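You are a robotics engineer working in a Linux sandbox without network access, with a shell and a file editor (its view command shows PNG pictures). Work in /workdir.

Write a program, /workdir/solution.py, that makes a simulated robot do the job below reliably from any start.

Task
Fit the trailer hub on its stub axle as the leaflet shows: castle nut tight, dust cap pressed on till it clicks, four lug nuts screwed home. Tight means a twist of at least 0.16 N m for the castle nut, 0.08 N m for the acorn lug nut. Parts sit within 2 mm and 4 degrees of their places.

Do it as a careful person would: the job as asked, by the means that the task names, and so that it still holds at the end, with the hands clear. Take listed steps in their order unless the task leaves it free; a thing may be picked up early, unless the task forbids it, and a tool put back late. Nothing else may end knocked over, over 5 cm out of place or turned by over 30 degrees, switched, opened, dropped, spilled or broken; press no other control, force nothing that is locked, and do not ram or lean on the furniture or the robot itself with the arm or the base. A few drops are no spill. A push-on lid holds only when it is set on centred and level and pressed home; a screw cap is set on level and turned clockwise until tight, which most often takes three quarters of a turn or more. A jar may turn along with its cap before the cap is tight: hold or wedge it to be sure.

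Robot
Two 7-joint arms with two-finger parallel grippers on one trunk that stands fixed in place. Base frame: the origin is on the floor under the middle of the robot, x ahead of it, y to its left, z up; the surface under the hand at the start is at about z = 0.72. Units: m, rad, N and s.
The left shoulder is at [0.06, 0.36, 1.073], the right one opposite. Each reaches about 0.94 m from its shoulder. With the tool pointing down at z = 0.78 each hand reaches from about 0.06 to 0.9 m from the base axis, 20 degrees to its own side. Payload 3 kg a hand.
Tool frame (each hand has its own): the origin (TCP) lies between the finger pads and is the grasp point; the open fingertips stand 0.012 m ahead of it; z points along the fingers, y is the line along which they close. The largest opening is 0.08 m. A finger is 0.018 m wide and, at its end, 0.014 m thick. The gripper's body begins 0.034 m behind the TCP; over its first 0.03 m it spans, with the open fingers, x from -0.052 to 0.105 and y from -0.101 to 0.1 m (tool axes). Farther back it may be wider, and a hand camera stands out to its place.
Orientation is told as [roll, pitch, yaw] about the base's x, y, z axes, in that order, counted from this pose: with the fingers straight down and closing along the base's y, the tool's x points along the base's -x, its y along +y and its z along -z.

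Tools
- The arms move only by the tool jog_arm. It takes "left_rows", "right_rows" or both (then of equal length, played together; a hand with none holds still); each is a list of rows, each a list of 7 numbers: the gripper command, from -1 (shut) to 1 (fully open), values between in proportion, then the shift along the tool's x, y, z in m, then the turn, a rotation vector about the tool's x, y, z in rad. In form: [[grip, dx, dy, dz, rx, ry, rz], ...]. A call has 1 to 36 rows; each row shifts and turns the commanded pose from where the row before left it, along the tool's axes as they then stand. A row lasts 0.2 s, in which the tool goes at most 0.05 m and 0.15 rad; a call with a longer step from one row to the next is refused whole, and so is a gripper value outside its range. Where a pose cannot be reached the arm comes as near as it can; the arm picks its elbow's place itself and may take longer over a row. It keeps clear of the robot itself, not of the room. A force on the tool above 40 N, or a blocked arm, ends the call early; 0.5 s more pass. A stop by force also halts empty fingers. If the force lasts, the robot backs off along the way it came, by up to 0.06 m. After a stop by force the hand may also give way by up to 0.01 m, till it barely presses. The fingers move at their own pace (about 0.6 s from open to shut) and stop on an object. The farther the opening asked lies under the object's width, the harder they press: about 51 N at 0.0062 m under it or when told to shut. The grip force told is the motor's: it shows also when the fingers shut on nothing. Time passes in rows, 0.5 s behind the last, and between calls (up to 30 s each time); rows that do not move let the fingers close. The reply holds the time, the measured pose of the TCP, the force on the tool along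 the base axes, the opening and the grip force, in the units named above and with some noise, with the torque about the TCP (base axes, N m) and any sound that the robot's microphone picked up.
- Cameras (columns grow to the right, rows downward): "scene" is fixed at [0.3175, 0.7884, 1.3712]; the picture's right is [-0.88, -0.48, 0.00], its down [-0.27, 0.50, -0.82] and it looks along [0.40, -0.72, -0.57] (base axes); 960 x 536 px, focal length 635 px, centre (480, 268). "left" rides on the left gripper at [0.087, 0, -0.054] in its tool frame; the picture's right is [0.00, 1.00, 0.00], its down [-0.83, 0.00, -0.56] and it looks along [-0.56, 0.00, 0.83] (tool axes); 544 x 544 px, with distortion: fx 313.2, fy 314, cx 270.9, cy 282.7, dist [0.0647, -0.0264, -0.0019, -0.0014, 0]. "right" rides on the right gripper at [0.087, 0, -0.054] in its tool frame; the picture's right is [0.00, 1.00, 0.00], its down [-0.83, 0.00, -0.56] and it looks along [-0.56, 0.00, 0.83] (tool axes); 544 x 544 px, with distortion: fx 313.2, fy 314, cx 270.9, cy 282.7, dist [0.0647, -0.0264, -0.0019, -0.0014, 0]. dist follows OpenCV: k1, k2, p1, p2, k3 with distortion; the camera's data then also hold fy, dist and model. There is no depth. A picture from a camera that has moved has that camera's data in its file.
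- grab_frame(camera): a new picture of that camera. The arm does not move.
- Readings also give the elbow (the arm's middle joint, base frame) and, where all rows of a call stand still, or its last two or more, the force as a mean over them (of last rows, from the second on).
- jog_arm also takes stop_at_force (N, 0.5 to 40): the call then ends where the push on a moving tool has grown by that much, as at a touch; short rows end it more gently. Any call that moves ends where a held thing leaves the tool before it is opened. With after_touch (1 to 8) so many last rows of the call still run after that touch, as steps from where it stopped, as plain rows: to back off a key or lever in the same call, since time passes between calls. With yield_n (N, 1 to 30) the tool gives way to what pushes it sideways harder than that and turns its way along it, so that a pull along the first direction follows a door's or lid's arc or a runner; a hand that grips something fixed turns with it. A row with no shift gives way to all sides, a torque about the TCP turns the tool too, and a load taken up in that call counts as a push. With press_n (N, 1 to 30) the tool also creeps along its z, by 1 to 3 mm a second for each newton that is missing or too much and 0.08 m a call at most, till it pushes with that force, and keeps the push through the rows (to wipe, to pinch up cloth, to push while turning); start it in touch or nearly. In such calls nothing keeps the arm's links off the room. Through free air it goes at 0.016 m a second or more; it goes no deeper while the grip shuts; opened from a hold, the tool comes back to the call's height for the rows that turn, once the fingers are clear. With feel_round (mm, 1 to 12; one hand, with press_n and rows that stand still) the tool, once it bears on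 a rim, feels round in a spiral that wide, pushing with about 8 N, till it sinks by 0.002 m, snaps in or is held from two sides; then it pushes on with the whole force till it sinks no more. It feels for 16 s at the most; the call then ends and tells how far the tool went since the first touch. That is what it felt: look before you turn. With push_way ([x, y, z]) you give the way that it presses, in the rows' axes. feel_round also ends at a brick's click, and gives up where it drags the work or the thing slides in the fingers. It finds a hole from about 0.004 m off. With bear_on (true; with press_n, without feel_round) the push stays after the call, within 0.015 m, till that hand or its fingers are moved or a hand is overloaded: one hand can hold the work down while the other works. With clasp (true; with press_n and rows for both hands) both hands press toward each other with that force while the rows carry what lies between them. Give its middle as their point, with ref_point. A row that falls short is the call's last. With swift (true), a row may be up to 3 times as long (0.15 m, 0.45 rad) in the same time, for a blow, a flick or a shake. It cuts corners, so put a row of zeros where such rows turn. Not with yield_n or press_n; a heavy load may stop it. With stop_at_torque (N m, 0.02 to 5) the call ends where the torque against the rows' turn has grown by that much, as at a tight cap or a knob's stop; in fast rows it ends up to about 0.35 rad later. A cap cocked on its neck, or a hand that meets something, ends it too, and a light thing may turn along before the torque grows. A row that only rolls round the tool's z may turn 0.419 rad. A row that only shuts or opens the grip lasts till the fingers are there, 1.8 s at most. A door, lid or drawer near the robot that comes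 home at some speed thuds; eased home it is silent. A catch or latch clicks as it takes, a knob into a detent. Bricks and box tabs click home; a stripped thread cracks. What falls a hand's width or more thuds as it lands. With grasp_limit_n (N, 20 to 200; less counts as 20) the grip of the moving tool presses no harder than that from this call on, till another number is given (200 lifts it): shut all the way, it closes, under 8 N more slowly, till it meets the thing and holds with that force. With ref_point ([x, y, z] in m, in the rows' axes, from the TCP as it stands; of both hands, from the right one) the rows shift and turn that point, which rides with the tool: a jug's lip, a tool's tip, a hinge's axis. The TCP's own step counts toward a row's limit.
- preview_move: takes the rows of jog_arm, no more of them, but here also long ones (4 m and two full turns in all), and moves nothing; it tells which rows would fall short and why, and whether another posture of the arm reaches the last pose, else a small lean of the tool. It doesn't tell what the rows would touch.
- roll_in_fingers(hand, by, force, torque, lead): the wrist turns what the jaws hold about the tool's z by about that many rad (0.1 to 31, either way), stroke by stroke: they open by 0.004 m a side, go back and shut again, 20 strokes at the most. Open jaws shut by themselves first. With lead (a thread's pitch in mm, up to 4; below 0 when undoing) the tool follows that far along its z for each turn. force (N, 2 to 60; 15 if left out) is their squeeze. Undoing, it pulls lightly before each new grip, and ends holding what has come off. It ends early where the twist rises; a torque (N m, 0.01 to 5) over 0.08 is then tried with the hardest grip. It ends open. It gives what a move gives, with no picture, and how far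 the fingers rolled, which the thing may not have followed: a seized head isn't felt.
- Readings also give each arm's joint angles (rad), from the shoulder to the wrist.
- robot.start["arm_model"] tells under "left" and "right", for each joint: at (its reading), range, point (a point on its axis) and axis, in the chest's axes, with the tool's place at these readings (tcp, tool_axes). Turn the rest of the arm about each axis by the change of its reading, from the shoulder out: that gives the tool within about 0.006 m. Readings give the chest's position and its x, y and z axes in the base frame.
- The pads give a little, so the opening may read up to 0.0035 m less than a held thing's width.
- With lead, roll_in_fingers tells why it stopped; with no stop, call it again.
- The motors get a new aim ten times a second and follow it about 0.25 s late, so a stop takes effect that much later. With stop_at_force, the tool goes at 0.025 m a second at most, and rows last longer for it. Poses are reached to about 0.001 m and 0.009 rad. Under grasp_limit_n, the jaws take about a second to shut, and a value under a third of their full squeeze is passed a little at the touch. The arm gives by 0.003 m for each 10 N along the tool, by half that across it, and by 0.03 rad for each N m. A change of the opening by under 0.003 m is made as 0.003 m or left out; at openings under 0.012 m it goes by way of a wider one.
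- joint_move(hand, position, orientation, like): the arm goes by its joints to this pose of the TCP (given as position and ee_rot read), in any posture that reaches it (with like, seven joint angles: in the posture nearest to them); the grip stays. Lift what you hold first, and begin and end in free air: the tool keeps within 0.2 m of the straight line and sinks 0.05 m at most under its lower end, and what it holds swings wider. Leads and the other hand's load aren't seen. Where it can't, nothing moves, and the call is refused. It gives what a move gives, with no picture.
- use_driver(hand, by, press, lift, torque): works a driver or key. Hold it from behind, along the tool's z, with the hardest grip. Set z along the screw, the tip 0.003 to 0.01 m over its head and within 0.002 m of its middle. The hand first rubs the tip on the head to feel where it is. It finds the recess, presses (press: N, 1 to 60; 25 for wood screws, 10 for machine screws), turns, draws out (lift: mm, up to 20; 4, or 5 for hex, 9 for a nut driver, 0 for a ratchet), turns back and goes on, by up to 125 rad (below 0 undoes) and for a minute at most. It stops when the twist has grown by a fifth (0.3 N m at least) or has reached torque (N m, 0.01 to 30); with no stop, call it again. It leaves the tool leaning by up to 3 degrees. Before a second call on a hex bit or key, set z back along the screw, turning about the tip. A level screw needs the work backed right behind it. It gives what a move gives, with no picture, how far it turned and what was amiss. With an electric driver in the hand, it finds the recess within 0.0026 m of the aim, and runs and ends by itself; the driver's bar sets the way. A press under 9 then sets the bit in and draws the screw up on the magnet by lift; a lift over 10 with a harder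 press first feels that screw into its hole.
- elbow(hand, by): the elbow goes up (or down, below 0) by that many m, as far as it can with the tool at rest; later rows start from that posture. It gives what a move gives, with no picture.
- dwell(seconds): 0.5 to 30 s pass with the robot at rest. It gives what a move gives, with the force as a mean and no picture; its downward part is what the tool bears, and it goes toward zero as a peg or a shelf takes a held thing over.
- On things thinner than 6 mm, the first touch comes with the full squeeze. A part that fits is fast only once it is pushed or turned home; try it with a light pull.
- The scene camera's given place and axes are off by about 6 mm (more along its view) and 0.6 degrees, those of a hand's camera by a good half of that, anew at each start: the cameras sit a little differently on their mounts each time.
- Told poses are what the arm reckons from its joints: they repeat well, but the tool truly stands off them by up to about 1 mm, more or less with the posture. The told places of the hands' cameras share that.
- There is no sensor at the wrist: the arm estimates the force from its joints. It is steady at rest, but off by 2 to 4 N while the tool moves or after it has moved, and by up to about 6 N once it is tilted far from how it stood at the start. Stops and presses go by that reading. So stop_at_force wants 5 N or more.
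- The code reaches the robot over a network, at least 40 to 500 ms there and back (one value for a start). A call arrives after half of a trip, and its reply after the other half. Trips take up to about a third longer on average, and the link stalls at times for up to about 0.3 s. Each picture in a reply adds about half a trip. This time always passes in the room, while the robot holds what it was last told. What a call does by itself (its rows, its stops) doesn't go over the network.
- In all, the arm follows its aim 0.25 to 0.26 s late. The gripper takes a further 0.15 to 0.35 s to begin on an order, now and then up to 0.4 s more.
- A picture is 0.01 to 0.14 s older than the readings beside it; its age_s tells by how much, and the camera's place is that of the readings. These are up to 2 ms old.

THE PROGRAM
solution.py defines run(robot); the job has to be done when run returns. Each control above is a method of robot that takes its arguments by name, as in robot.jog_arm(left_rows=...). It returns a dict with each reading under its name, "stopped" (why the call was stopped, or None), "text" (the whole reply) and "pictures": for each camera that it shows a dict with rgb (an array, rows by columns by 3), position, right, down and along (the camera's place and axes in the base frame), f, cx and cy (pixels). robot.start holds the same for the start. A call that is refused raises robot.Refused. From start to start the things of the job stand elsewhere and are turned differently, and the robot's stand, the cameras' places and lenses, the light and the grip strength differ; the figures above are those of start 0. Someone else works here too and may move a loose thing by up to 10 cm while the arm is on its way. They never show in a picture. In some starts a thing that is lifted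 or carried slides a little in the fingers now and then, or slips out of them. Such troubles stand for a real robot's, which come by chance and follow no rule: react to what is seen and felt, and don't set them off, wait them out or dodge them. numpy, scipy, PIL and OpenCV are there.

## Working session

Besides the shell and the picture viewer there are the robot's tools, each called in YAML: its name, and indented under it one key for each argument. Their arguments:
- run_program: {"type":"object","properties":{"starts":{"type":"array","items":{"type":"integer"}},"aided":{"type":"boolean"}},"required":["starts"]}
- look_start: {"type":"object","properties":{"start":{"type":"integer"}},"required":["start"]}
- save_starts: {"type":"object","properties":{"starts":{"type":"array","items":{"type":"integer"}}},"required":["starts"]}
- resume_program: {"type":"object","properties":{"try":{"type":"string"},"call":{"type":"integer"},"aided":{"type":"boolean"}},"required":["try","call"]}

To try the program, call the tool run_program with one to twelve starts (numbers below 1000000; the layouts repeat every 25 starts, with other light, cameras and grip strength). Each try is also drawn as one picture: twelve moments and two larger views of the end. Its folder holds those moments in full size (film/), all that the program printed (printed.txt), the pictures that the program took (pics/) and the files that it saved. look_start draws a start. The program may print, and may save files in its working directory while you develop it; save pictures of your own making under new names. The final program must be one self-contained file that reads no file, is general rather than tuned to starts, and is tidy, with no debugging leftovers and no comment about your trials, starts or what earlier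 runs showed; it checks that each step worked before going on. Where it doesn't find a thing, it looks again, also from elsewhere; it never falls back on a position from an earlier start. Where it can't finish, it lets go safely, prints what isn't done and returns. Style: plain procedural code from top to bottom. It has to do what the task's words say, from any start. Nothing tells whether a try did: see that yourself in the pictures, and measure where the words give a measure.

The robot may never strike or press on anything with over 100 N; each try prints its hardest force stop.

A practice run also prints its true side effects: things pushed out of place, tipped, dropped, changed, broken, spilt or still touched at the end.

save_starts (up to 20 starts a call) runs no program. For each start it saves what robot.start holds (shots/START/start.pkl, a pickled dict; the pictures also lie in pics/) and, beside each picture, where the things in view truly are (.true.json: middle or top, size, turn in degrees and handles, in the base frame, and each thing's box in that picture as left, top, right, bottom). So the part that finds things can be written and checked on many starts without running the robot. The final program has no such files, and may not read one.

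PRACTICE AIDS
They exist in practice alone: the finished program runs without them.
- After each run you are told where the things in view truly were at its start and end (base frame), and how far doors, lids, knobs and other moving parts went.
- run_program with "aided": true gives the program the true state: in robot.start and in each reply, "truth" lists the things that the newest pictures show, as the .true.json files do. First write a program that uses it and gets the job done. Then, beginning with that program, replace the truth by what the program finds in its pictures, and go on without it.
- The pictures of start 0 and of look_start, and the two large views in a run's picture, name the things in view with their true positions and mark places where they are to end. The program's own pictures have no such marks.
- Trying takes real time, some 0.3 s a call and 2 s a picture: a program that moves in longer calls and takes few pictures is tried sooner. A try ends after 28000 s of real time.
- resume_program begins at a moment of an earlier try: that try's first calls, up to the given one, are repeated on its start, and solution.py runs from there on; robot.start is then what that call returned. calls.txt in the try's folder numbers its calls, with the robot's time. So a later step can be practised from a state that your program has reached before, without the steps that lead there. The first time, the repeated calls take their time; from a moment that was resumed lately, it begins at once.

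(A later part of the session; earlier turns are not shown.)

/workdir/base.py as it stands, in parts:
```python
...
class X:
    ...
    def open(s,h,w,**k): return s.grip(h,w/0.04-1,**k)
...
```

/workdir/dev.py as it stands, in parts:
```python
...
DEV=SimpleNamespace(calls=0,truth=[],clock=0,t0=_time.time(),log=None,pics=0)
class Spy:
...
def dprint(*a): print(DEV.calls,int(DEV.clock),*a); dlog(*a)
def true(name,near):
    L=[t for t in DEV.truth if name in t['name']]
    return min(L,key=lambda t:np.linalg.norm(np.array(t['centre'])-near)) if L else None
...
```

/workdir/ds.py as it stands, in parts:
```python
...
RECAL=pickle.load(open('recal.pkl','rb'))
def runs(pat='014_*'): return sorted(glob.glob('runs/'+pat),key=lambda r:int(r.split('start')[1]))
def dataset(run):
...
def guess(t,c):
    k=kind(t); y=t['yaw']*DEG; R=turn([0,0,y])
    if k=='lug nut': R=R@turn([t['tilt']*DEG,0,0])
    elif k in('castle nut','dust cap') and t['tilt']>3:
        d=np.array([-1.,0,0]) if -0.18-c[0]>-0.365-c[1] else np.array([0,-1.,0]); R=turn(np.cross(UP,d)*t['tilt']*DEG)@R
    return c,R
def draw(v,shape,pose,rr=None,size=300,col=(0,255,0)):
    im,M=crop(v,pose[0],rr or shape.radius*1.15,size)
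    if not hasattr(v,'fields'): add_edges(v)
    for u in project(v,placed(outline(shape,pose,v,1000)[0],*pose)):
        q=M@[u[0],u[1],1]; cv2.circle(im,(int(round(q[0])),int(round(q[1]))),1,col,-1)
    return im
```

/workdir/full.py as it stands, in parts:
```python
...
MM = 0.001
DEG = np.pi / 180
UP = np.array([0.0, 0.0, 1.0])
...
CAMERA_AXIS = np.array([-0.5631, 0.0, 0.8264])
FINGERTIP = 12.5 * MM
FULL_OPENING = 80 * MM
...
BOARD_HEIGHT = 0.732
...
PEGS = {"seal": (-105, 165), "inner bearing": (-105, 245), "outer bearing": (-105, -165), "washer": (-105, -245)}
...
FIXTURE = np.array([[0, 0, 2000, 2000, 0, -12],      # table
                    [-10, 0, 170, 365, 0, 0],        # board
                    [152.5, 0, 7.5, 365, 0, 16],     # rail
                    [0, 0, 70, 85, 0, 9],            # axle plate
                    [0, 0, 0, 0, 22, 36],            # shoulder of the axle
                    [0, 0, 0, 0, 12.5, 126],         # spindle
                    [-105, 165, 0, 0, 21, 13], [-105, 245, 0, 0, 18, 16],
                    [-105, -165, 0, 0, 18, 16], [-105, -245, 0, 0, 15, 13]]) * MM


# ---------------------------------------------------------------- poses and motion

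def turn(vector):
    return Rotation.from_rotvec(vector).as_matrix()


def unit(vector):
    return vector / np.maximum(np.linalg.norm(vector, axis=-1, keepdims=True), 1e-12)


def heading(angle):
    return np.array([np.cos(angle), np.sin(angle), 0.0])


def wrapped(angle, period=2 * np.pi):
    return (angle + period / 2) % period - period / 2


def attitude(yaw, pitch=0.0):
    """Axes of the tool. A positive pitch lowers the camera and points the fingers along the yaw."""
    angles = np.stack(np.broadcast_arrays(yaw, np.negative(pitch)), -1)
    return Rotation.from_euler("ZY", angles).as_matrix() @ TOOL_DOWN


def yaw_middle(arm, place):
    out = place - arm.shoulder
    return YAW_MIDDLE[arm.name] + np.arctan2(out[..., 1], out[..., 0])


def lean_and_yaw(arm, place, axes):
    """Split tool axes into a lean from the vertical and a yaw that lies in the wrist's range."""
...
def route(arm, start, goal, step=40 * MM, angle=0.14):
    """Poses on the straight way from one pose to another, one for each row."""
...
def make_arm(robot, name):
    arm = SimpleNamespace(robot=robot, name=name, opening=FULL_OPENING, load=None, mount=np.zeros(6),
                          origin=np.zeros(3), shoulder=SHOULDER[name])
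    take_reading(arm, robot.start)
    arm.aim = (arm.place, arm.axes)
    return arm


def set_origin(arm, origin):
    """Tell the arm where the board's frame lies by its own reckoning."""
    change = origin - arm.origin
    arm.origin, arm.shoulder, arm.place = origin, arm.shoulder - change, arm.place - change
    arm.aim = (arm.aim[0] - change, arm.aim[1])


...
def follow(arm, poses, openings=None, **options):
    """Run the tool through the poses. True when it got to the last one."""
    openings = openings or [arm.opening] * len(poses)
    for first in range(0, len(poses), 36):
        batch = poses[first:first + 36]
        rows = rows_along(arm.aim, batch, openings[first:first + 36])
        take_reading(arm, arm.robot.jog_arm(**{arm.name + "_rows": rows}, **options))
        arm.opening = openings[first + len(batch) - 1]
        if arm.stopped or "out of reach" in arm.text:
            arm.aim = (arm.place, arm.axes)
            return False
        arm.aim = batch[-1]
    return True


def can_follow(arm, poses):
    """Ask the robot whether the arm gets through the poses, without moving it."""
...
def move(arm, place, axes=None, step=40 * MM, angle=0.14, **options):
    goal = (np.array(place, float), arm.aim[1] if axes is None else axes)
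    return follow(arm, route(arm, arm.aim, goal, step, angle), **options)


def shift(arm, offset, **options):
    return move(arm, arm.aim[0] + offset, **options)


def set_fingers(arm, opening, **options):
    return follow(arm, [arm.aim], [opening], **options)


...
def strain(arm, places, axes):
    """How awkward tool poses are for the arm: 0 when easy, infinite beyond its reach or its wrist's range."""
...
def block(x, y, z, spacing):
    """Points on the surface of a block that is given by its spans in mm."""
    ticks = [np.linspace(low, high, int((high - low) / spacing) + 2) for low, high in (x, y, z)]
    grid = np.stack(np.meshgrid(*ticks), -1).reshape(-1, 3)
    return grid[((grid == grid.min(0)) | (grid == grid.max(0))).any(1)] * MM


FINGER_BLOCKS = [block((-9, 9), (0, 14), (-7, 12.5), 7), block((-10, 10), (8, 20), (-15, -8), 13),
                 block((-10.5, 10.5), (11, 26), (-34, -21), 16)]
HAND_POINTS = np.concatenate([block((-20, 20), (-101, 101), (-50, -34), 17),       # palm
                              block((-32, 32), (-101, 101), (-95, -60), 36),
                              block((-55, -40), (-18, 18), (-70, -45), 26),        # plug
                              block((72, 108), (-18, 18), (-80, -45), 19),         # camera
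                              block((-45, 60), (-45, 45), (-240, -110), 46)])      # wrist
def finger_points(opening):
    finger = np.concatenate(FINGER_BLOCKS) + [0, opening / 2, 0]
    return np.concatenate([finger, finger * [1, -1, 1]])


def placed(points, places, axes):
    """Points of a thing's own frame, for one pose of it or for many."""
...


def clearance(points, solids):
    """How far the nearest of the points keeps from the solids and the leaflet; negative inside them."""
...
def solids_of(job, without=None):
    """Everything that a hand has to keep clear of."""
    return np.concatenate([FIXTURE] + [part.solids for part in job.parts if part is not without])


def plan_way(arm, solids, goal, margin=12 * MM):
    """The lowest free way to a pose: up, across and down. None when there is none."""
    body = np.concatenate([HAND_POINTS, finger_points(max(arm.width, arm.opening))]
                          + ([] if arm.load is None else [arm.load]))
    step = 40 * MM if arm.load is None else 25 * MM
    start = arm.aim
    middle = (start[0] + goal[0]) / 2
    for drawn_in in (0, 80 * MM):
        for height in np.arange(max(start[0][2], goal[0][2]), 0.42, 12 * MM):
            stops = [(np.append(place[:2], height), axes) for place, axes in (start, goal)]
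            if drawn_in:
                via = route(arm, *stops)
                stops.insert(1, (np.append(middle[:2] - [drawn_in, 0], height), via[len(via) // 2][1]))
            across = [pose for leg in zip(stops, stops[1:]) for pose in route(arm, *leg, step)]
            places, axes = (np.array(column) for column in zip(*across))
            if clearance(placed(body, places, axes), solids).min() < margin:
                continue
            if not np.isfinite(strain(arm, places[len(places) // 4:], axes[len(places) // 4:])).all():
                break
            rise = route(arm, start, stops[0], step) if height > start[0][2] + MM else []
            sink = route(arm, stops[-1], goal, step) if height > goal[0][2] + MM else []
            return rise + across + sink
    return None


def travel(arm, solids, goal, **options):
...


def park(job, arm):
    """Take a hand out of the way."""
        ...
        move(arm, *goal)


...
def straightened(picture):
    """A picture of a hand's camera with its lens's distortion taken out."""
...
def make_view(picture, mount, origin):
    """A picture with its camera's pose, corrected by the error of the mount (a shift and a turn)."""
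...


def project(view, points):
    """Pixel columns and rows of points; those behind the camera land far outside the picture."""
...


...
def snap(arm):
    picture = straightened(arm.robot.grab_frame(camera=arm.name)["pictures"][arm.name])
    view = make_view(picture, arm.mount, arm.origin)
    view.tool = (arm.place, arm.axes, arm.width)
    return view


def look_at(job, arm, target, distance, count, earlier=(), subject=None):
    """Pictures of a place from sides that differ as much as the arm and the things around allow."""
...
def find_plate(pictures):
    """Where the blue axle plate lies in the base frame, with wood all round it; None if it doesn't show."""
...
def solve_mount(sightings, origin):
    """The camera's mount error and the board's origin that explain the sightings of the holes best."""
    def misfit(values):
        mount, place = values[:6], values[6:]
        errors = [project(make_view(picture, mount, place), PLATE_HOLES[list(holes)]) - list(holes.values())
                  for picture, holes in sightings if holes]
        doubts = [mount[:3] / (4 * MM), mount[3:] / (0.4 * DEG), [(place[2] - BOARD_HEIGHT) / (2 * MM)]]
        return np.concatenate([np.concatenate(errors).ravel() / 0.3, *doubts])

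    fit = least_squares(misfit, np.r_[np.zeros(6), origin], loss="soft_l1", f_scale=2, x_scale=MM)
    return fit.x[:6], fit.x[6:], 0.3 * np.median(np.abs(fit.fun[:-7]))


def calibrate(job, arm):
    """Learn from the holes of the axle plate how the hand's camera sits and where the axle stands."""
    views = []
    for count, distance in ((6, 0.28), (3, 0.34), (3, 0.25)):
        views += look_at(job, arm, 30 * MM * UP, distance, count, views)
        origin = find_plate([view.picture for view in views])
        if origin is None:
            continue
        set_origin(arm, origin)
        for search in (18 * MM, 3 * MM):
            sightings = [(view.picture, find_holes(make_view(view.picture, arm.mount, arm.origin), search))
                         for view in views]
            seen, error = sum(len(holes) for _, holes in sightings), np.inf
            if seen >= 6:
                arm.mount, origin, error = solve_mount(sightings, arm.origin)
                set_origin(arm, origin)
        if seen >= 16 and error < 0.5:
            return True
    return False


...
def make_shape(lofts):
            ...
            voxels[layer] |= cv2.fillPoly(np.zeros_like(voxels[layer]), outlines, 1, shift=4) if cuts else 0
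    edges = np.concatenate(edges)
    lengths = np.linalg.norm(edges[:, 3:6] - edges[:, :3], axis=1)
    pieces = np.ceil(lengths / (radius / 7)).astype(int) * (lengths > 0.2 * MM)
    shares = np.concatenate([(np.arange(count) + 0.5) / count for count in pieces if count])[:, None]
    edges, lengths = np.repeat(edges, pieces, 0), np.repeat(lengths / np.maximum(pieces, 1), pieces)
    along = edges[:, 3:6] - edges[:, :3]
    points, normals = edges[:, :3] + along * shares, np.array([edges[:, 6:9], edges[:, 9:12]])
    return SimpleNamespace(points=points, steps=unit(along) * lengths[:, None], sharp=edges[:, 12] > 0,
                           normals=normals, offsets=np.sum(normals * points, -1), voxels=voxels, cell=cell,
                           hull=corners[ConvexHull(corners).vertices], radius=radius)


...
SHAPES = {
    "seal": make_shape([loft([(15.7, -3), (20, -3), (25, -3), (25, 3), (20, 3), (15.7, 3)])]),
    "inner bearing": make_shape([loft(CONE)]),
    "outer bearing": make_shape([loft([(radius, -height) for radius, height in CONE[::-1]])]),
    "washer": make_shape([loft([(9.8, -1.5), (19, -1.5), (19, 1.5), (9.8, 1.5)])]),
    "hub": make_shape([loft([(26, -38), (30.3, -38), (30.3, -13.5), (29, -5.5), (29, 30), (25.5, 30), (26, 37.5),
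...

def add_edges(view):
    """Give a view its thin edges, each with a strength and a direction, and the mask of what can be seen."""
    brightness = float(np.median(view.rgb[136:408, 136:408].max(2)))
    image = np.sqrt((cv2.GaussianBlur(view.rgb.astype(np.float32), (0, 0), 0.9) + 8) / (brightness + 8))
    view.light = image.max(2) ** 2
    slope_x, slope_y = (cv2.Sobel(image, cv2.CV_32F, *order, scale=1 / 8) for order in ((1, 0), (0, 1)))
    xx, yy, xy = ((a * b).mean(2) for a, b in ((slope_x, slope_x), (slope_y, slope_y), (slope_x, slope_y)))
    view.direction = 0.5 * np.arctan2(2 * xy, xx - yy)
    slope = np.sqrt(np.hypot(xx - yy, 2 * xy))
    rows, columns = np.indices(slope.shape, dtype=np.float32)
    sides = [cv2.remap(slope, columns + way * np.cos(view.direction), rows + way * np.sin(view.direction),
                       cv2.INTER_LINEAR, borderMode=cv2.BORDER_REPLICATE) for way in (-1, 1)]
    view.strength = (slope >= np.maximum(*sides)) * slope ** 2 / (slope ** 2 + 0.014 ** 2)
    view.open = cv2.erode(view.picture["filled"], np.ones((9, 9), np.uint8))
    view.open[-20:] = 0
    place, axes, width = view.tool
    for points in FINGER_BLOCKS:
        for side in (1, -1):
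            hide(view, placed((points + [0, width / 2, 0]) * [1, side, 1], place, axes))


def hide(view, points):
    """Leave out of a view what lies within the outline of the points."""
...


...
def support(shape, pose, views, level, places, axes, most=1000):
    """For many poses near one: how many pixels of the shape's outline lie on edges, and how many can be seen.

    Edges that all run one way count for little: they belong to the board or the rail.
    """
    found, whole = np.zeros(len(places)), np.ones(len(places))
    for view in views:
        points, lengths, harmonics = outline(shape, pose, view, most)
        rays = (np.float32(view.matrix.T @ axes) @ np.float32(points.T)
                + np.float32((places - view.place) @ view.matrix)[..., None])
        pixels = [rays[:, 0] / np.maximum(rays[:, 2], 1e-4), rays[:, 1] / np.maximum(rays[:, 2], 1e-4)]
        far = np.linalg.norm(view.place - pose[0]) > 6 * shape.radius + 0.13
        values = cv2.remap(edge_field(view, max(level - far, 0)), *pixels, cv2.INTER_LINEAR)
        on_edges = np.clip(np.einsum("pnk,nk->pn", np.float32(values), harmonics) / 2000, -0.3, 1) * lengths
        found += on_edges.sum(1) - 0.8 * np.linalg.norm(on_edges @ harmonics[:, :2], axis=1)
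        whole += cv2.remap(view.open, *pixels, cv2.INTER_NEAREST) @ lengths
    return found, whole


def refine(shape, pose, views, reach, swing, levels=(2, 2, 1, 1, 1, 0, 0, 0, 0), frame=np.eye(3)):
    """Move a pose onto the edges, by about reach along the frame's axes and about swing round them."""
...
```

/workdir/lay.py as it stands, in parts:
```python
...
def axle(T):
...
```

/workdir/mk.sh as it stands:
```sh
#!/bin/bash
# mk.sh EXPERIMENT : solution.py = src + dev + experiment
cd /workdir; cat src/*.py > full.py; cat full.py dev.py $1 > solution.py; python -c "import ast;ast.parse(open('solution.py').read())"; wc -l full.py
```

```bash
cd /workdir && cat exp/e1.py | head -120
```

```text
def run(robot):
    robot=Spy(robot); L=make_arm(robot,'left'); Rr=make_arm(robot,'right'); a=L
    robot.grab_frame(camera='scene'); robot.grab_frame(camera='left')
    At=np.array([0.765,0.17,0.732]); o=At.copy()
    move(Rr,[0.45,-0.45,1.05],attitude(0))
    pics=[]
    for yaw,pitch in [(0.9,0.0),(0,0.5),(0,-0.3),(-0.8,0.1),(-1.6,0),(-2.6,-0.3)]:
        move(a,*viewpoint(o+[0,0,0.03],0.27,yaw,pitch)); pics.append(snap(a).picture)
    for search in (14*MM,2*MM):
        a.mount,o,e=solve_mount([(p,find_holes(make_view(p,a.mount),o,search)) for p in pics],o)
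    off=o-At; dprint('cal',a.mount,off,e)
    def P(x,y,z): return o+np.array([x,y,z])*MM
    def pick(p,w,yaw=0,f=20,to=0):
        move(a,[p[0],p[1],0.92],attitude(yaw)); set_fingers(a,w); move(a,p+[0,0,0.02]); move(a,p,step=0.01); settle(a,p)
        set_fingers(a,to,grasp_limit_n=f); dprint('grip',a.width,a.place-p); shift(a,[0,0,0.02],step=0.005); snap(a); move(a,[p[0],p[1],0.94])
    def put(z0,z1,w,name,yaw=0):
        move(a,P(0,0,208),attitude(yaw)); move(a,P(0,0,z0)); settle(a,P(0,0,z0)); snap(a); dprint('above',tstr(name,a.place),a.place-o,a.width)
        move(a,P(0,0,z1),step=0.005,stop_at_force=7); snap(a); dprint('down',tstr(name,a.place),a.place-o,a.stopped,a.force)
        set_fingers(a,w); move(a,P(0,0,188)); move(a,P(-70,0,168),attitude(0,0.5)); snap(a); dprint('left',tstr(name,P(0,0,z1-30))); move(a,P(-70,0,198),attitude(0))
    pick(P(-105,165,14),0.065,to=0.046); put(143,95,0.06,'seal')
    pick(P(-105,245,15),0.06,f=45); put(143,95,0.055,'bearing')
    move(a,*viewpoint(P(0,260,30),0.25,0,0)); snap(a); t=true('alloy',o); H=np.array(t['centre'])+off; H[2]=o[2]+0.065
    pick(H,0.08,yaw=wrapped(t['yaw']*DEG,90*DEG),f=50); put(198,95,0.08,'alloy')
    pick(P(-105,-165,25),0.06,f=30); put(153,98,0.055,'bearing')
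    pick(P(-105,-245,17.5),0.055); put(153,98,0.05,'washer')
    _pickle.dump(dict(o=o,mount=a.mount),open('state.pkl','wb')); dprint('STACKED')
    S=o+0.0508*heading(135*DEG)
    for tries in range(3):
        move(a,*viewpoint(P(-110,0,10),0.28,0,0)); snap(a); t=true('lug',P(-104,11,10)); dprint(t)
        u=(t['yaw']+90)*DEG; c=np.array([*t['centre'][:2],0.7425])+off; p=c-0.002*heading(u)+[0,0,0.0055]; R=attitude(u+np.pi,-45*DEG)
        move(a,p+[-0.03,0,0.16],R); set_fingers(a,0.038); move(a,p+[-0.015,0,0.03]); move(a,p+[0,0,0.005],step=0.01); move(a,p,step=0.005,stop_at_force=8)
        set_fingers(a,0,grasp_limit_n=40); held=a.axes.T@(c-a.place); held[1]=0; dprint('nut',a.width,held)
        shift(a,[-0.02,0,0.04],step=0.02); shift(a,[-0.02,0,0.08]); 
        def at(z,phi,beta=45,h=held):
            R=attitude((phi-45)*DEG,beta*DEG); return S+[0,0,z*MM]-R@h,R
        move(a,at(125,30)[0]+0.03*heading(135*DEG),at(125,30)[1]); move(a,*at(104,30)); settle(a,at(104,30)[0]); snap(a); dprint('over',tstr('lug',a.place),S-off,a.width)
        if a.width>0.015: break
    dprint('OVER')
    move(a,at(80,30)[0],step=0.002,stop_at_force=6); snap(a); z=(a.place+a.axes@held-o)[2]/MM; dprint('touch',z,tstr('lug',a.place),a.force,a.stopped)
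    follow(a,[at(z-1,phi) for phi in np.linspace(30,-30,9)[1:]]); snap(a); dprint('turned',tstr('lug',a.place),a.force,tstr('alloy',o),a.stopped)
    set_fingers(a,0.03); snap(a); dprint('free',tstr('lug',a.place))
    h2=np.array([0,0,0.005])
    for k in range(14):
        z=(true('lug',a.place)['centre'][2]-0.732)/MM+1.5
        follow(a,route(a,a.aim,at(z,-30,30,h2))+[at(z,phi,30,h2) for phi in np.linspace(-30,30,9)[1:]])
        set_fingers(a,0,grasp_limit_n=25); w=a.width
        follow(a,[at(z,phi,30,h2) for phi in np.linspace(30,-30,9)[1:]],stop_at_torque=0.3); st=a.stopped; f=a.force
        set_fingers(a,0.028); snap(a); dprint('stroke',k,w,tstr('lug',a.place),f,true('alloy',o)['yaw'],st)
        if st: break
    dprint('real',_time.time()-DEV.t0)
```

```bash
cd /workdir && cat exp/e2.py; grep -n "left the tool" runs/01[0-3]*/log.txt | cut -c1-330
```

```text
def run(robot):
    robot=Spy(robot); a=make_arm(robot,'left'); st=_pickle.load(open('/workdir/runs/012_start50/state.pkl','rb')); o=st['o']; a.mount=st['mount']; a.opening=0.028
    h2=np.array([0,0,0.005])
    def at(z,phi,beta=30,h=h2,pos=135):
        R=attitude((phi+pos-180)*DEG,beta*DEG); return o+0.0508*heading(pos*DEG)+[0,0,z*MM]-R@h,R
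    def rep(tag): snap(a); dprint(tag,tstr('lug',a.place),true('alloy',o)['yaw'],a.width,a.force,a.torque,(a.stopped or '')[:90])
    z=83
    move(a,*at(z,-30)); rep('begin')
    def strokes(n,rows,**k):
        poses=[];ops=[]
        for i in range(n):
            P=[at(z,phi) for phi in np.linspace(-30,30,rows+1)[1:]]; Q=[at(z,phi) for phi in np.linspace(30,-30,rows+1)[1:]]
            poses+=P+[P[-1]]+Q+[Q[-1]]; ops+=[0.028]*rows+[0.018]*(rows+1)+[0.028]
        return follow(a,poses,ops,**k)
    set_fingers(a,0.028,grasp_limit_n=200)
    strokes(2,8); rep('plain 2')
    strokes(2,8,stop_at_torque=0.3); rep('torque 2'); set_fingers(a,0.028); move(a,*at(z,-30))
    strokes(3,4,swift=True); rep('swift 3'); z=82
    for k in range(8):
        ok=strokes(2,8,stop_at_torque=0.3); rep('on')
        if not ok: break
    phi=wrapped(lean_and_yaw(a,a.place,a.axes)[1]+45*DEG)/DEG; dprint('phi',phi)
    for k in range(4):
        follow(a,[a.aim]*3); dprint('rest',a.torque,a.width)
        phi-=2; follow(a,[at(z,phi)]); rep('more')
    set_fingers(a,0.03); rep('open')
    move(a,at(z+25,phi)[0]+0.02*heading(135*DEG))
    zz=79
    move(a,at(zz+25,-30,pos=225)[0]+[-0.02,0,0],at(zz,-30,pos=225)[1]); move(a,*at(zz+20,-30,pos=225)); move(a,*at(zz,-30,pos=225),step=0.005,stop_at_force=7); rep('at stud')
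    set_fingers(a,0.016); rep('straddle')
    follow(a,[at(zz,-30+60*s,pos=225-90*s) for s in np.linspace(0,1,16)[1:]]); rep('spun')
    move(a,*at(zz,0)); set_fingers(a,0,grasp_limit_n=20); rep('centred'); set_fingers(a,0.03); shift(a,[0,0,0.035]); rep('left')
    dprint('SPUN')
    move(a,*at(zz+35,-30,pos=225-180+45)); dprint(robot.preview_move(left_rows=rows_along(a.aim,[(np.array([1.0,0.2,0.8]),attitude(0))],[0.03])))
    dprint('real',_time.time()-DEV.t0)
runs/012_start0/log.txt:27:25 41.8 jog_arm l n=5  p[0.6597, 0.3349, 0.7591] r[0.0, -0.002, 0.0] F[0.0, 0.0, -1.0] T[0.07, -0.07, 0.05] w0.0459 g0.4 q[-0.161, 0.686, 0.19, 1.983, -0.257, 0.492, 0.213] stopped in row 4 (left hand): the held thing left the tool; the commanded pose is now the measured one 
runs/012_start0/log.txt:59:53 82.3 jog_arm l n=5  p[0.6603, 0.4155, 0.8989] r[0.002, -0.002, -0.003] F[-1.7, -1.3, 0.1] T[0.19, -0.23, 0.08] w0.0043 g0.1 q[-0.304, 0.394, 0.22, 2.018, -0.126, 0.74, -0.01] stopped in row 4 (left hand): the held thing left the tool; the commanded pose is now the measured one 
runs/012_start25/log.txt:27:25 38.7 jog_arm l n=5  p[0.6605, 0.3339, 0.7593] r[0.0, 0.002, 0.0] F[-1.1, -0.1, -2.0] T[0.07, -0.2, -0.04] w0.046 g1.3 q[-0.148, 0.688, 0.182, 1.977, -0.239, 0.499, 0.204] stopped in row 4 (left hand): the held thing left the tool; the commanded pose is now the measured one 
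runs/012_start50/log.txt:24:22 27.4 jog_arm l n=5  p[0.6608, 0.3349, 0.7551] r[0.0, 0.0, 0.005] F[1.2, -0.6, -2.6] T[0.09, -0.11, -0.01] w0.0459 g0.6 q[-0.122, 0.695, 0.154, 1.976, -0.211, 0.487, 0.188] stopped in row 3 (left hand): the held thing left the tool; the commanded pose is now the measured one 
```

```bash
cd /workdir && cat > exp/e4.py <<'E'

def run(robot):
    robot=Spy(robot); job=SimpleNamespace(left=make_arm(robot,'left'),right=make_arm(robot,'right'),parts=[])
    o=find_plate([straightened(robot.start['pictures'][n]) for n in('left','right')])
    for a in (job.left,job.right): set_origin(a,o)
    job.parts=[SimpleNamespace(solids=np.array([[0,0,0.2,0.42,0,0.08]]))]
    known={}
    for a in (job.right,job.left):
        ok=calibrate(job,a)
        At=np.array([*true('stub',o)['centre'][:2],0.732]); dprint('cal',a.name,ok,(a.origin-At)*1000)
        look_at(job,a,np.array([-0.12,-0.1,0]),0.3,1)
        for t in DEV.truth: known[tuple(t['centre'])]=t
        C=np.array([c for c,t in known.items() if not any(k in t['name'] for k in('board','stub','leaflet'))])-At
        G=np.array([[x,y,0] for x in (-150,-135) for y in range(-110,30,10)])*MM; p=G[np.linalg.norm(G[:,None,:2]-C[:,:2],axis=2).min(1).argmax()]
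        for pitch,op in ((0,0.0),(0,0.04),(-45,0.03)):
            R=attitude((180 if pitch else 0)*DEG*(1 if a is job.left else -1)*0+(-150*DEG if pitch and a is job.left else 150*DEG if pitch else 0),pitch*DEG); z0=12.5 if pitch==0 else 15.2
            move(a,p+[0,0,0.2]); move(a,p+[0,0,0.2],R); set_fingers(a,op); move(a,p+[0,0,(z0+25)*MM]); out=[]
            for dz in (5,3,1,-1,-3,-5,-7):
                move(a,p+[0,0,(z0+dz)*MM],step=0.005); follow(a,[a.aim]*3); out.append('%.1f:%.1f'%(a.place[2]/MM-z0,a.force[2]))
                if a.force[2]>12: break
            move(a,p+[0,0,(z0+20)*MM]); move(a,p+[0,0,(z0-8)*MM],step=0.005,stop_at_force=6); z1=a.place[2]/MM-z0; follow(a,[a.aim]*3)
            dprint(pitch,op,*out,'| stop %.1f %.1f F%.1f'%(z1,a.place[2]/MM-z0,a.force[2])); move(a,p+[0,0,0.2])
        if a is job.right: set_origin(job.left,a.origin)
E
./mk.sh exp/e4.py
```

```text
684 full.py
```

run_program:
  starts: [1,2,4]
  aided: true

```text
start 1: the program ran to its end; ended at 267 s after 174 calls; force stops 0; side effects: none; picture: runs/015_start1/film.png
truly, at the start (base frame, m): grease seal middle [0.66, 0.185, 0.743], turned -90.0 degrees; taper bearing middle [0.66, 0.265, 0.747], turned -90.0 degrees; taper bearing middle [0.66, -0.145, 0.747], turned -90.0 degrees; alloy trailer hub middle [0.855, 0.219, 0.77], turned 17.0 degrees; spindle washer middle [0.66, -0.225, 0.741], turned -90.0 degrees; castle nut middle [0.578, -0.348, 0.734], turned -49.0 degrees; dust cap middle [0.785, -0.283, 0.75], turned -105.0 degrees; acorn lug nut middle [0.56, 0.018, 0.73], turned -164.0 degrees; acorn lug nut middle [0.609, -0.21, 0.742], turned -30.0 degrees; acorn lug nut middle [0.592, -0.121, 0.742], turned 0.0 degrees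; acorn lug nut middle [0.898, -0.229, 0.742], turned 91.0 degrees
truly, at the end (base frame, m): grease seal middle [0.66, 0.185, 0.743], turned -90.0 degrees; taper bearing middle [0.66, 0.265, 0.747], turned -90.0 degrees; taper bearing middle [0.66, -0.145, 0.747], turned -90.0 degrees; alloy trailer hub middle [0.855, 0.219, 0.77], turned 17.0 degrees; spindle washer middle [0.66, -0.225, 0.741], turned -90.0 degrees; castle nut middle [0.578, -0.348, 0.734], turned -49.0 degrees; dust cap middle [0.785, -0.283, 0.75], turned -105.0 degrees; acorn lug nut middle [0.56, 0.018, 0.73], turned -164.0 degrees; acorn lug nut middle [0.61, -0.21, 0.742], turned -30.0 degrees; acorn lug nut middle [0.592, -0.121, 0.742], turned 0.0 degrees; acorn lug nut middle [0.898, -0.229, 0.742], turned 91.0 degrees; stub axle middle [0.765, 0.02, 0.795], turned -90.0 degrees; trailer hub board middle [0.755, 0.02, 0.734], turned -90.0 degrees; trailer hub leaflet middle [1.054, -0.075, 0.853], turned -86.0 degrees
20 29 cal right True [ 0.3296  0.9992 -0.2521]
44 64 0 0.0 5.4:0.9 3.0:1.1 1.2:1.4 0.6:4.7 0.5:8.0 0.5:12.0 0.5:16.3 | stop 0.8 0.8 F-1.4
64 92 0 0.04 4.5:-0.7 2.1:-0.1 0.7:1.3 0.6:4.6 0.5:8.8 0.5:13.1 | stop 0.7 0.7 F0.0
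84 125 -45 0.03 5.7:0.6 3.8:0.0 1.7:0.4 0.5:3.7 0.5:8.4 0.5:12.9 | stop 0.6 0.6 F0.3
105 162 cal left True [0.1616 1.7224 2.1862]
129 198 0 0.0 6.5:1.7 4.7:1.9 2.4:-0.3 0.6:2.0 -1.6:1.1 -3.2:3.4 -3.2:7.9 | stop -2.9 -3.0 F2.9
151 229 0 0.04 5.0:2.3 3.0:1.8 1.1:1.0 -1.0:2.3 -2.9:3.0 -3.0:6.7 -3.0:10.5 | stop -2.9 -2.9 F0.2
173 264 -45 0.03 5.9:-0.8 3.5:1.1 1.4:0.7 -0.9:0.8 -2.4:0.5 -3.1:2.2 -3.2:6.1 | stop -3.1 -3.1 F3.7

start 2: the program ran to its end; ended at 268 s after 178 calls; force stops 0; side effects: none; picture: runs/015_start2/film.png
truly, at the start (base frame, m): grease seal middle [0.66, 0.235, 0.743], turned -90.0 degrees; taper bearing middle [0.66, 0.315, 0.747], turned -90.0 degrees; taper bearing middle [0.66, -0.095, 0.747], turned -90.0 degrees; alloy trailer hub middle [0.853, 0.265, 0.77], turned -12.0 degrees; spindle washer middle [0.66, -0.175, 0.741], turned -90.0 degrees; castle nut middle [0.579, -0.071, 0.737], turned -167.0 degrees; dust cap middle [0.738, -0.241, 0.75], turned 178.0 degrees; acorn lug nut middle [0.574, 0.174, 0.733], turned -130.0 degrees; acorn lug nut middle [0.655, 0.106, 0.742], turned -85.0 degrees; acorn lug nut middle [0.615, -0.229, 0.742], turned -71.0 degrees; acorn lug nut middle [0.758, -0.31, 0.731], turned -116.0 degrees; stub axle middle [0.765, 0.07, 0.795], turned -90.0 degrees; trailer hub board middle [0.755, 0.07, 0.734], turned -90.0 degrees
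truly, at the end (base frame, m): grease seal middle [0.66, 0.235, 0.743], turned -90.0 degrees; taper bearing middle [0.66, 0.315, 0.747], turned -90.0 degrees; taper bearing middle [0.66, -0.095, 0.747], turned -90.0 degrees; alloy trailer hub middle [0.853, 0.265, 0.77], turned -12.0 degrees; spindle washer middle [0.66, -0.175, 0.741], turned -90.0 degrees; castle nut middle [0.578, -0.071, 0.736], turned -166.0 degrees; dust cap middle [0.738, -0.241, 0.75], turned 178.0 degrees; acorn lug nut middle [0.574, 0.174, 0.733], turned -131.0 degrees; acorn lug nut middle [0.655, 0.106, 0.742], turned -85.0 degrees; acorn lug nut middle [0.615, -0.229, 0.742], turned -71.0 degrees; acorn lug nut middle [0.758, -0.31, 0.731], turned -116.0 degrees; stub axle middle [0.765, 0.07, 0.795], turned -90.0 degrees; trailer hub board middle [0.755, 0.07, 0.734], turned -90.0 degrees
20 29 cal right True [-1.354   1.867   0.4901]
44 62 0 0.0 4.7:1.0 2.6:0.8 0.7:0.0 -1.2:2.6 -1.2:5.8 -1.3:9.9 -1.2:12.9 | stop -1.1 -1.1 F1.0
66 92 0 0.04 4.9:0.4 2.9:2.5 0.7:1.2 -0.9:1.0 -0.9:4.3 -1.3:7.9 -1.3:11.3 | stop -1.1 -1.1 F1.6
88 127 -45 0.03 5.4:2.9 3.6:2.5 1.0:2.1 -0.2:2.2 -1.3:4.9 -1.3:8.7 -1.4:13.3 | stop -1.1 -1.0 F3.2
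109 163 cal left True [-0.4625  0.3262  2.3   ]
133 198 0 0.0 4.3:-0.4 2.5:-0.9 0.6:-0.3 -1.5:0.4 -3.2:0.5 -3.3:4.2 -3.3:7.9 | stop -3.2 -3.2 F0.0
155 230 0 0.04 5.2:1.1 3.1:0.8 1.1:0.4 -1.0:0.3 -2.9:0.9 -3.2:4.2 -3.3:8.3 | stop -3.2 -3.2 F0.8
177 265 -45 0.03 5.4:-2.1 3.0:-1.3 1.2:-1.1 -0.8:-1.8 -2.9:-2.1 -3.3:2.1 -3.4:4.8 | stop -3.3 -3.3 F-1.6

start 4: the program ran to its end; ended at 203 s after 166 calls; force stops 1, the hardest at 40 N; side effects: none; picture: runs/015_start4/film.png
truly, at the start (base frame, m): grease seal middle [0.66, 0.385, 0.743], turned -90.0 degrees; taper bearing middle [0.66, 0.465, 0.747], turned -90.0 degrees; taper bearing middle [0.66, 0.055, 0.747], turned -90.0 degrees; alloy trailer hub middle [0.786, 0.487, 0.77], turned 35.0 degrees; spindle washer middle [0.66, -0.025, 0.741], turned -90.0 degrees; castle nut middle [0.852, -0.059, 0.739], turned 83.0 degrees; dust cap middle [0.574, 0.189, 0.747], turned 51.0 degrees; acorn lug nut middle [0.576, -0.155, 0.731], turned 71.0 degrees; acorn lug nut middle [0.812, 0.1, 0.742], turned 11.0 degrees; acorn lug nut middle [0.706, -0.07, 0.742], turned -101.0 degrees; acorn lug nut middle [0.663, 0.263, 0.742], turned -66.0 degrees
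truly, at the end (base frame, m): grease seal middle [0.66, 0.385, 0.743], turned -90.0 degrees; taper bearing middle [0.66, 0.465, 0.747], turned -90.0 degrees; taper bearing middle [0.66, 0.055, 0.747], turned -90.0 degrees; alloy trailer hub middle [0.786, 0.487, 0.77], turned 35.0 degrees; spindle washer middle [0.66, -0.025, 0.741], turned -90.0 degrees; castle nut middle [0.852, -0.059, 0.739], turned 83.0 degrees; dust cap middle [0.574, 0.188, 0.747], turned 50.0 degrees; acorn lug nut middle [0.576, -0.155, 0.731], turned 71.0 degrees; acorn lug nut middle [0.812, 0.1, 0.742], turned 11.0 degrees; acorn lug nut middle [0.706, -0.07, 0.742], turned -101.0 degrees; acorn lug nut middle [0.663, 0.264, 0.742], turned -66.0 degrees; stub axle middle [0.765, 0.22, 0.795], turned -90.0 degrees; trailer hub board middle [0.755, 0.22, 0.734], turned -90.0 degrees
20 22 cal right True [1.1297 0.2499 0.3764]
44 48 0 0.0 5.1:1.4 3.1:0.8 1.3:0.9 -0.6:1.5 -0.6:4.4 -0.6:8.1 -0.6:11.3 | stop -0.4 -0.4 F1.8
66 72 0 0.04 5.0:0.4 2.9:0.1 0.8:0.6 -0.5:2.3 -0.6:4.9 -0.7:9.7 -0.7:11.6 | stop -0.5 -0.5 F0.6
76 88 -45 0.03 20.4:30.1 | stop 23.8 24.2 F4.1
97 118 cal left True [ 0.2212 -0.086   1.1565]
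121 146 0 0.0 5.0:2.4 3.1:2.5 1.1:2.8 -1.0:2.6 -1.8:6.0 -1.8:10.2 -1.9:14.4 | stop -1.8 -1.8 F3.0
143 173 0 0.04 4.9:3.7 3.0:3.6 1.1:3.3 -0.9:3.8 -1.8:6.4 -1.8:10.2 -1.8:14.5 | stop -1.9 -1.8 F1.3
165 201 -45 0.03 5.0:-0.2 3.5:-0.5 1.6:-0.1 0.1:2.6 -0.4:6.9 -0.8:9.4 -1.3:15.3 | stop 0.2 0.4 F0.2
```

```bash
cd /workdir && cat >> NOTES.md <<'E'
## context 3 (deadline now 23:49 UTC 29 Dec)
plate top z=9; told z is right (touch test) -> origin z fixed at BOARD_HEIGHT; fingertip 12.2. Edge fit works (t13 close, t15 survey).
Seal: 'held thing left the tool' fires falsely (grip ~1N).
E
python - <<'E'
import re
def sub(f,a,b,n=1):
    s=open(f).read(); assert a in s,(f,a); open(f,'w').write(s.replace(a,b))
sub('src/a_head.py','FINGERTIP = 12.5 * MM','FINGERTIP = 12.2 * MM')
sub('src/c_plan.py','(-7, 12.5)','(-7, 12.2)')
sub('src/d_camera.py','''        mount, place = values[:6], values[6:]
''','''        mount, place = values[:6], np.append(values[6:], BOARD_HEIGHT)
''')
sub('src/d_camera.py','''        doubts = [mount[:3] / (4 * MM), mount[3:] / (0.4 * DEG), [(place[2] - BOARD_HEIGHT) / (2 * MM)]]
        return np.concatenate([np.concatenate(errors).ravel() / 0.3, *doubts])
''','''        return np.concatenate([np.concatenate(errors).ravel() / 0.3, mount[:3] / (4 * MM), mount[3:] / (0.4 * DEG)])
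''')
sub('src/d_camera.py','np.r_[np.zeros(6), origin], loss','np.r_[np.zeros(6), origin[:2]], loss')
sub('src/d_camera.py','return fit.x[:6], fit.x[6:], 0.3 * np.median(np.abs(fit.fun[:-7]))','return fit.x[:6], np.append(fit.x[6:], BOARD_HEIGHT), 0.3 * np.median(np.abs(fit.fun[:-6]))')
sub('src/d_camera.py','''    """Learn from the holes of the axle plate how the hand's camera sits and where the axle stands."""''','''    """Learn from the holes of the axle plate how the hand's camera sits and where the axle stands.

    Gives the views that it took, or none where it doesn't succeed.
    """''')
sub('src/d_camera.py','''            return True
    return False''','''            for view in views:
                vars(view).update(vars(make_view(view.picture, arm.mount, arm.origin)))
            return views
    return []''')
sub('src/d_camera.py','''    view.tool = (arm.place, arm.axes, arm.width)
    return view''','''    add_edges(view, arm.place, arm.axes, arm.width)
    return view''')
sub('src/f_fit.py','def add_edges(view):','def add_edges(view, place, axes, width):')
sub('src/f_fit.py','''    place, axes, width = view.tool
''','')
sub('src/c_plan.py','''    return np.concatenate([FIXTURE] + [part.solids for part in job.parts if part is not without])''',
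'''    return np.concatenate([FIXTURE, job.unknown] + [thing.solids for thing in job.loose + job.fitted
                                                    if thing is not without])''')
sub('src/c_plan.py','''    step = 40 * MM if arm.load is None else 25 * MM
''','''    solids = np.concatenate([solids, LITTER])
    step = 40 * MM if arm.held is None else 30 * MM
''')
sub('src/c_plan.py','''([] if arm.load is None else [arm.load]))''','''([] if arm.held is None else [placed(SHAPES[arm.held.kind].shell, *arm.held.pose)]))''')
sub('src/b_motion.py','load=None','held=None')
sub('src/a_head.py','''[-105, -245, 0, 0, 15, 13]]) * MM
''','''[-105, -245, 0, 0, 15, 13]]) * MM
# The room that loose parts may take up: any part, and the small ones.
ANY_PART = np.array([[0, 0, 200, 420, 0, 80]]) * MM
LITTER = np.array([[0, 0, 2000, 2000, 0, 22]]) * MM
''')
sub('src/e_shapes.py','''    return SimpleNamespace(points=points, steps=unit(along) * lengths[:, None], sharp=edges[:, 12] > 0,
                           normals=normals, offsets=np.sum(normals * points, -1), voxels=voxels, cell=cell,
                           hull=corners[ConvexHull(corners).vertices], radius=radius)''',
'''    hull = corners[ConvexHull(corners).vertices]
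    return SimpleNamespace(points=points, steps=unit(along) * lengths[:, None], sharp=edges[:, 12] > 0,
                           normals=normals, offsets=np.sum(normals * points, -1), voxels=voxels, cell=cell,
                           hull=hull, shell=hull[::len(hull) // 60 + 1], radius=radius, foot=-hull[:, 2].min())''')
E
cat > src/g_find.py <<'E'


# ---------------------------------------------------------------- recognising the parts

def spun(axes, span, step):
    return [turn(UP * angle * DEG) @ axes for angle in range(0, span, step)]


UPRIGHT, UPSIDE_DOWN, ON_ITS_SIDE = np.eye(3), turn([np.pi, 0, 0]), turn([np.pi / 2, 0, 0])
RESTS = {"seal": [UPRIGHT], "washer": [UPRIGHT], "hub": spun(UPRIGHT, 90, 10),
         "inner bearing": [UPRIGHT, UPSIDE_DOWN], "outer bearing": [UPRIGHT, UPSIDE_DOWN],
         "dust cap": [UPRIGHT, UPSIDE_DOWN],
         "castle nut": spun(UPRIGHT, 60, 20) + spun(UPSIDE_DOWN, 60, 20),
         "lug nut": spun(ON_ITS_SIDE, 180, 15) + spun(UPRIGHT, 60, 30)}


def ground(points):
    """Height of the table, board, rail or plate under the points."""
    height = np.full(points.shape[:-1], FIXTURE[0, 5])
    for middle_x, middle_y, half_x, half_y, _, top in FIXTURE[1:4]:
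        height[(np.abs(points[..., 0] - middle_x) < half_x) & (np.abs(points[..., 1] - middle_y) < half_y)] = top
    return height


def resting(shape, places, axes):
    """The places at those heights at which the shape, turned so, touches the ground."""
    points = placed(shape.shell, places, axes)
    return places + UP * (ground(points) - points[..., 2]).max(-1)[..., None]


def showing(views, place, count=4):
    """The nearest views that show a place."""
    pixels = [np.int32(project(view, place)) for view in views]
    views = [view for view, (column, row) in zip(views, pixels)
             if 20 < column < view.open.shape[1] - 20 and 20 < row < view.open.shape[0] - 20 and view.open[row, column]]
    return sorted(views, key=lambda view: np.linalg.norm(view.place - place))[:count]


def ranked(shape, views, choices):
    """For each choice of places and axes its best pose with a rough score; best first."""
    found = []
    for places, axes in choices:
        if len(places):
            edges, whole = support(shape, (places.mean(0), axes), views, 2, places, axes, 130)
            scores = edges / np.sqrt(whole + 300)
            found.append((scores.max(), (places[scores.argmax()], axes)))
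    return sorted(found, key=lambda guess: -guess[0])


def guesses(kind, views, middle, reach):
    """Rough poses of a part that lies, stands or leans within reach of a place."""
    shape = SHAPES[kind]
    ticks = np.arange(-reach, reach + MM, 3 * MM)
    places = middle + np.stack(np.meshgrid(ticks, ticks, [0]), -1).reshape(-1, 3)
    around = (shape.radius + reach) * np.array([heading(angle * DEG) for angle in range(0, 360, 90)])
    downhill = unit(around[ground(middle + around) < ground(middle - around)])
    choices = []
    for rest in RESTS[kind]:
        level = resting(shape, places, rest)
        choices.append((level, rest))
        for axes in (turn(np.cross(UP, way) * angle * DEG) @ rest for way in downhill for angle in (18, 36)):
            leaning = resting(shape, places, axes)
            choices.append((leaning[leaning[:, 2] < level[:, 2] + MM], axes))
    return ranked(shape, views, choices)


def bore_darkness(pose, views):
    """Positive where the open end of a lug nut shows as dark as it should, negative where it shows bright."""
    mouth = placed(block((-3.5, 3.5), (-3.5, 3.5), (-14, -14), 2), *pose)
    total = 0.0
    for view in showing(views, mouth.mean(0)):
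        facing = unit(pose[0] - view.place) @ pose[1][:, 2] - 0.15
        light = cv2.remap(view.light, np.float32(project(view, mouth))[None], None, cv2.INTER_LINEAR)
        total += max(facing, 0) * max(0.45 - light.mean(), -0.45)
    return total


def best_fit(kind, views, poses):
    """Refine rough poses and keep the best. A lug nut is tried both ways round."""
    fits = [refine(SHAPES[kind], pose, views, 1.5 * MM, 6 * DEG) for pose in poses]
    if kind == "lug nut":
        place, axes = max(fits, key=lambda fit: fit.score).pose
        fits.append(refine(SHAPES[kind], (place - 2 * MM * axes[:, 2], axes @ UPSIDE_DOWN), views, MM, 4 * DEG))
        return max(fits, key=lambda fit: fit.score + 500 * bore_darkness(fit.pose, views))
    return max(fits, key=lambda fit: fit.score * (1 + 0.1 * fit.pose[1][2, 2]))


def is_plain(views, place):
    """Whether the views show nothing but bare wood, table or straight edges within 4 cm of a place."""
    for view in views:
        column, row = np.int32(project(view, place))
        half = int(40 * MM * view.picture["f"] / np.linalg.norm(view.place - place))
        window = np.s_[max(row - half, 0):row + half, max(column - half, 0):column + half]
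        strong = view.direction[window][view.strength[window] * view.open[window] > 0.6]
        if len(strong) - abs(np.exp(2j * strong).sum()) > half:
            return False
    return True


def scan(kind, views, tiles, count):
    """The best fits of a kind of part on the tiles, which are 6 cm wide."""
    found = []
    for tile in tiles:
        near = showing(views, tile)
        if not is_plain(near, tile):
            found.append(guesses(kind, near, tile, 30 * MM)[:2])
    found.sort(key=lambda pair: -pair[0][0])
    fits = [best_fit(kind, showing(views, pair[0][1][0]), [pose for _, pose in pair]) for pair in found[:count]]
    return sorted(fits, key=lambda fit: -fit.score)


def fit_upright(kind, views, place, heights):
    """The best fit of a part that stands upright over a place, at one of the heights."""
    spins = {"hub": spun(UPRIGHT, 90, 5), "castle nut": spun(UPRIGHT, 60, 10), "lug nut": spun(UPRIGHT, 60, 10)}
    places = place * [1, 1, 0] + heights[:, None] * UP
    choices = [(group, axes) for group in np.array_split(places, len(places) // 8 + 1)
               for axes in spins.get(kind, [UPRIGHT])]
    fits = [refine(SHAPES[kind], pose, views, np.array([0.5, 0.5, 1.5]) * MM, np.array([1.5, 1.5, 4]) * DEG)
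            for _, pose in ranked(SHAPES[kind], views, choices)[:4]]
    return max(fits, key=lambda fit: fit.score)
E
cat > src/h_things.py <<'E'


# ---------------------------------------------------------------- keeping track of the parts

TILES = np.array([[x, y, 0] for x in range(-210, 160, 60) for y in range(-450, 460, 60)]) * MM
LOOKOUTS = np.array([[-130, -330, 0], [50, -300, 0], [-130, -110, 0], [-130, 110, 0], [-130, 330, 0], [50, 300, 0]]) * MM
STUD_CIRCLE = 50.8 * MM


def make_thing(kind, pose):
    """A part in a pose, with upright solids that enclose it."""
    place, axes = pose
    hull = placed(SHAPES[kind].hull, place, axes)
    solids = [[*place[:2], 0, 0, np.linalg.norm((hull - place)[:, :2], axis=1).max(), hull[:, 2].max()]]
    if kind == "hub" and axes[2, 2] > 0.99:
        pieces = [(0, 0, 30.5, 38), (0, 0, 42, -5.5)] + [(out, angle, radius, top) for angle in range(45, 360, 90)
                                                         for out, radius, top in ((42, 24, -5.5), (50.8, 6, 12))]
        solids = [[*(place + axes @ heading(angle * DEG) * out * MM)[:2], 0, 0, radius * MM, place[2] + top * MM]
                  for out, angle, radius, top in pieces]
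    return SimpleNamespace(kind=kind, pose=pose, solids=np.array(solids), looked=None)


def on_peg(kind):
    return np.append(PEGS[kind], 8) * MM + SHAPES[kind].foot * UP, UPRIGHT


def settled(kind, pose):
    """A fitted pose, made exact where the part lies flat on the ground or sits on its peg."""
    place, axes = pose
    if kind in ("seal", "washer") and axes[2, 2] < 0:
        axes = axes @ UPSIDE_DOWN
    faces = [axes[:, 2], -axes[:, 2]] + [axes @ heading(angle * DEG) for angle in range(30, 360, 60) if "nut" in kind]
    face = max(faces, key=lambda normal: normal[2])
    if face[2] < np.cos(6 * DEG):
        return place, axes
    axes = turn(np.cross(face, UP)) @ axes
    heights = [resting(SHAPES[kind], place, axes)[2]] + ([on_peg(kind)[0][2]] if kind in PEGS else [])
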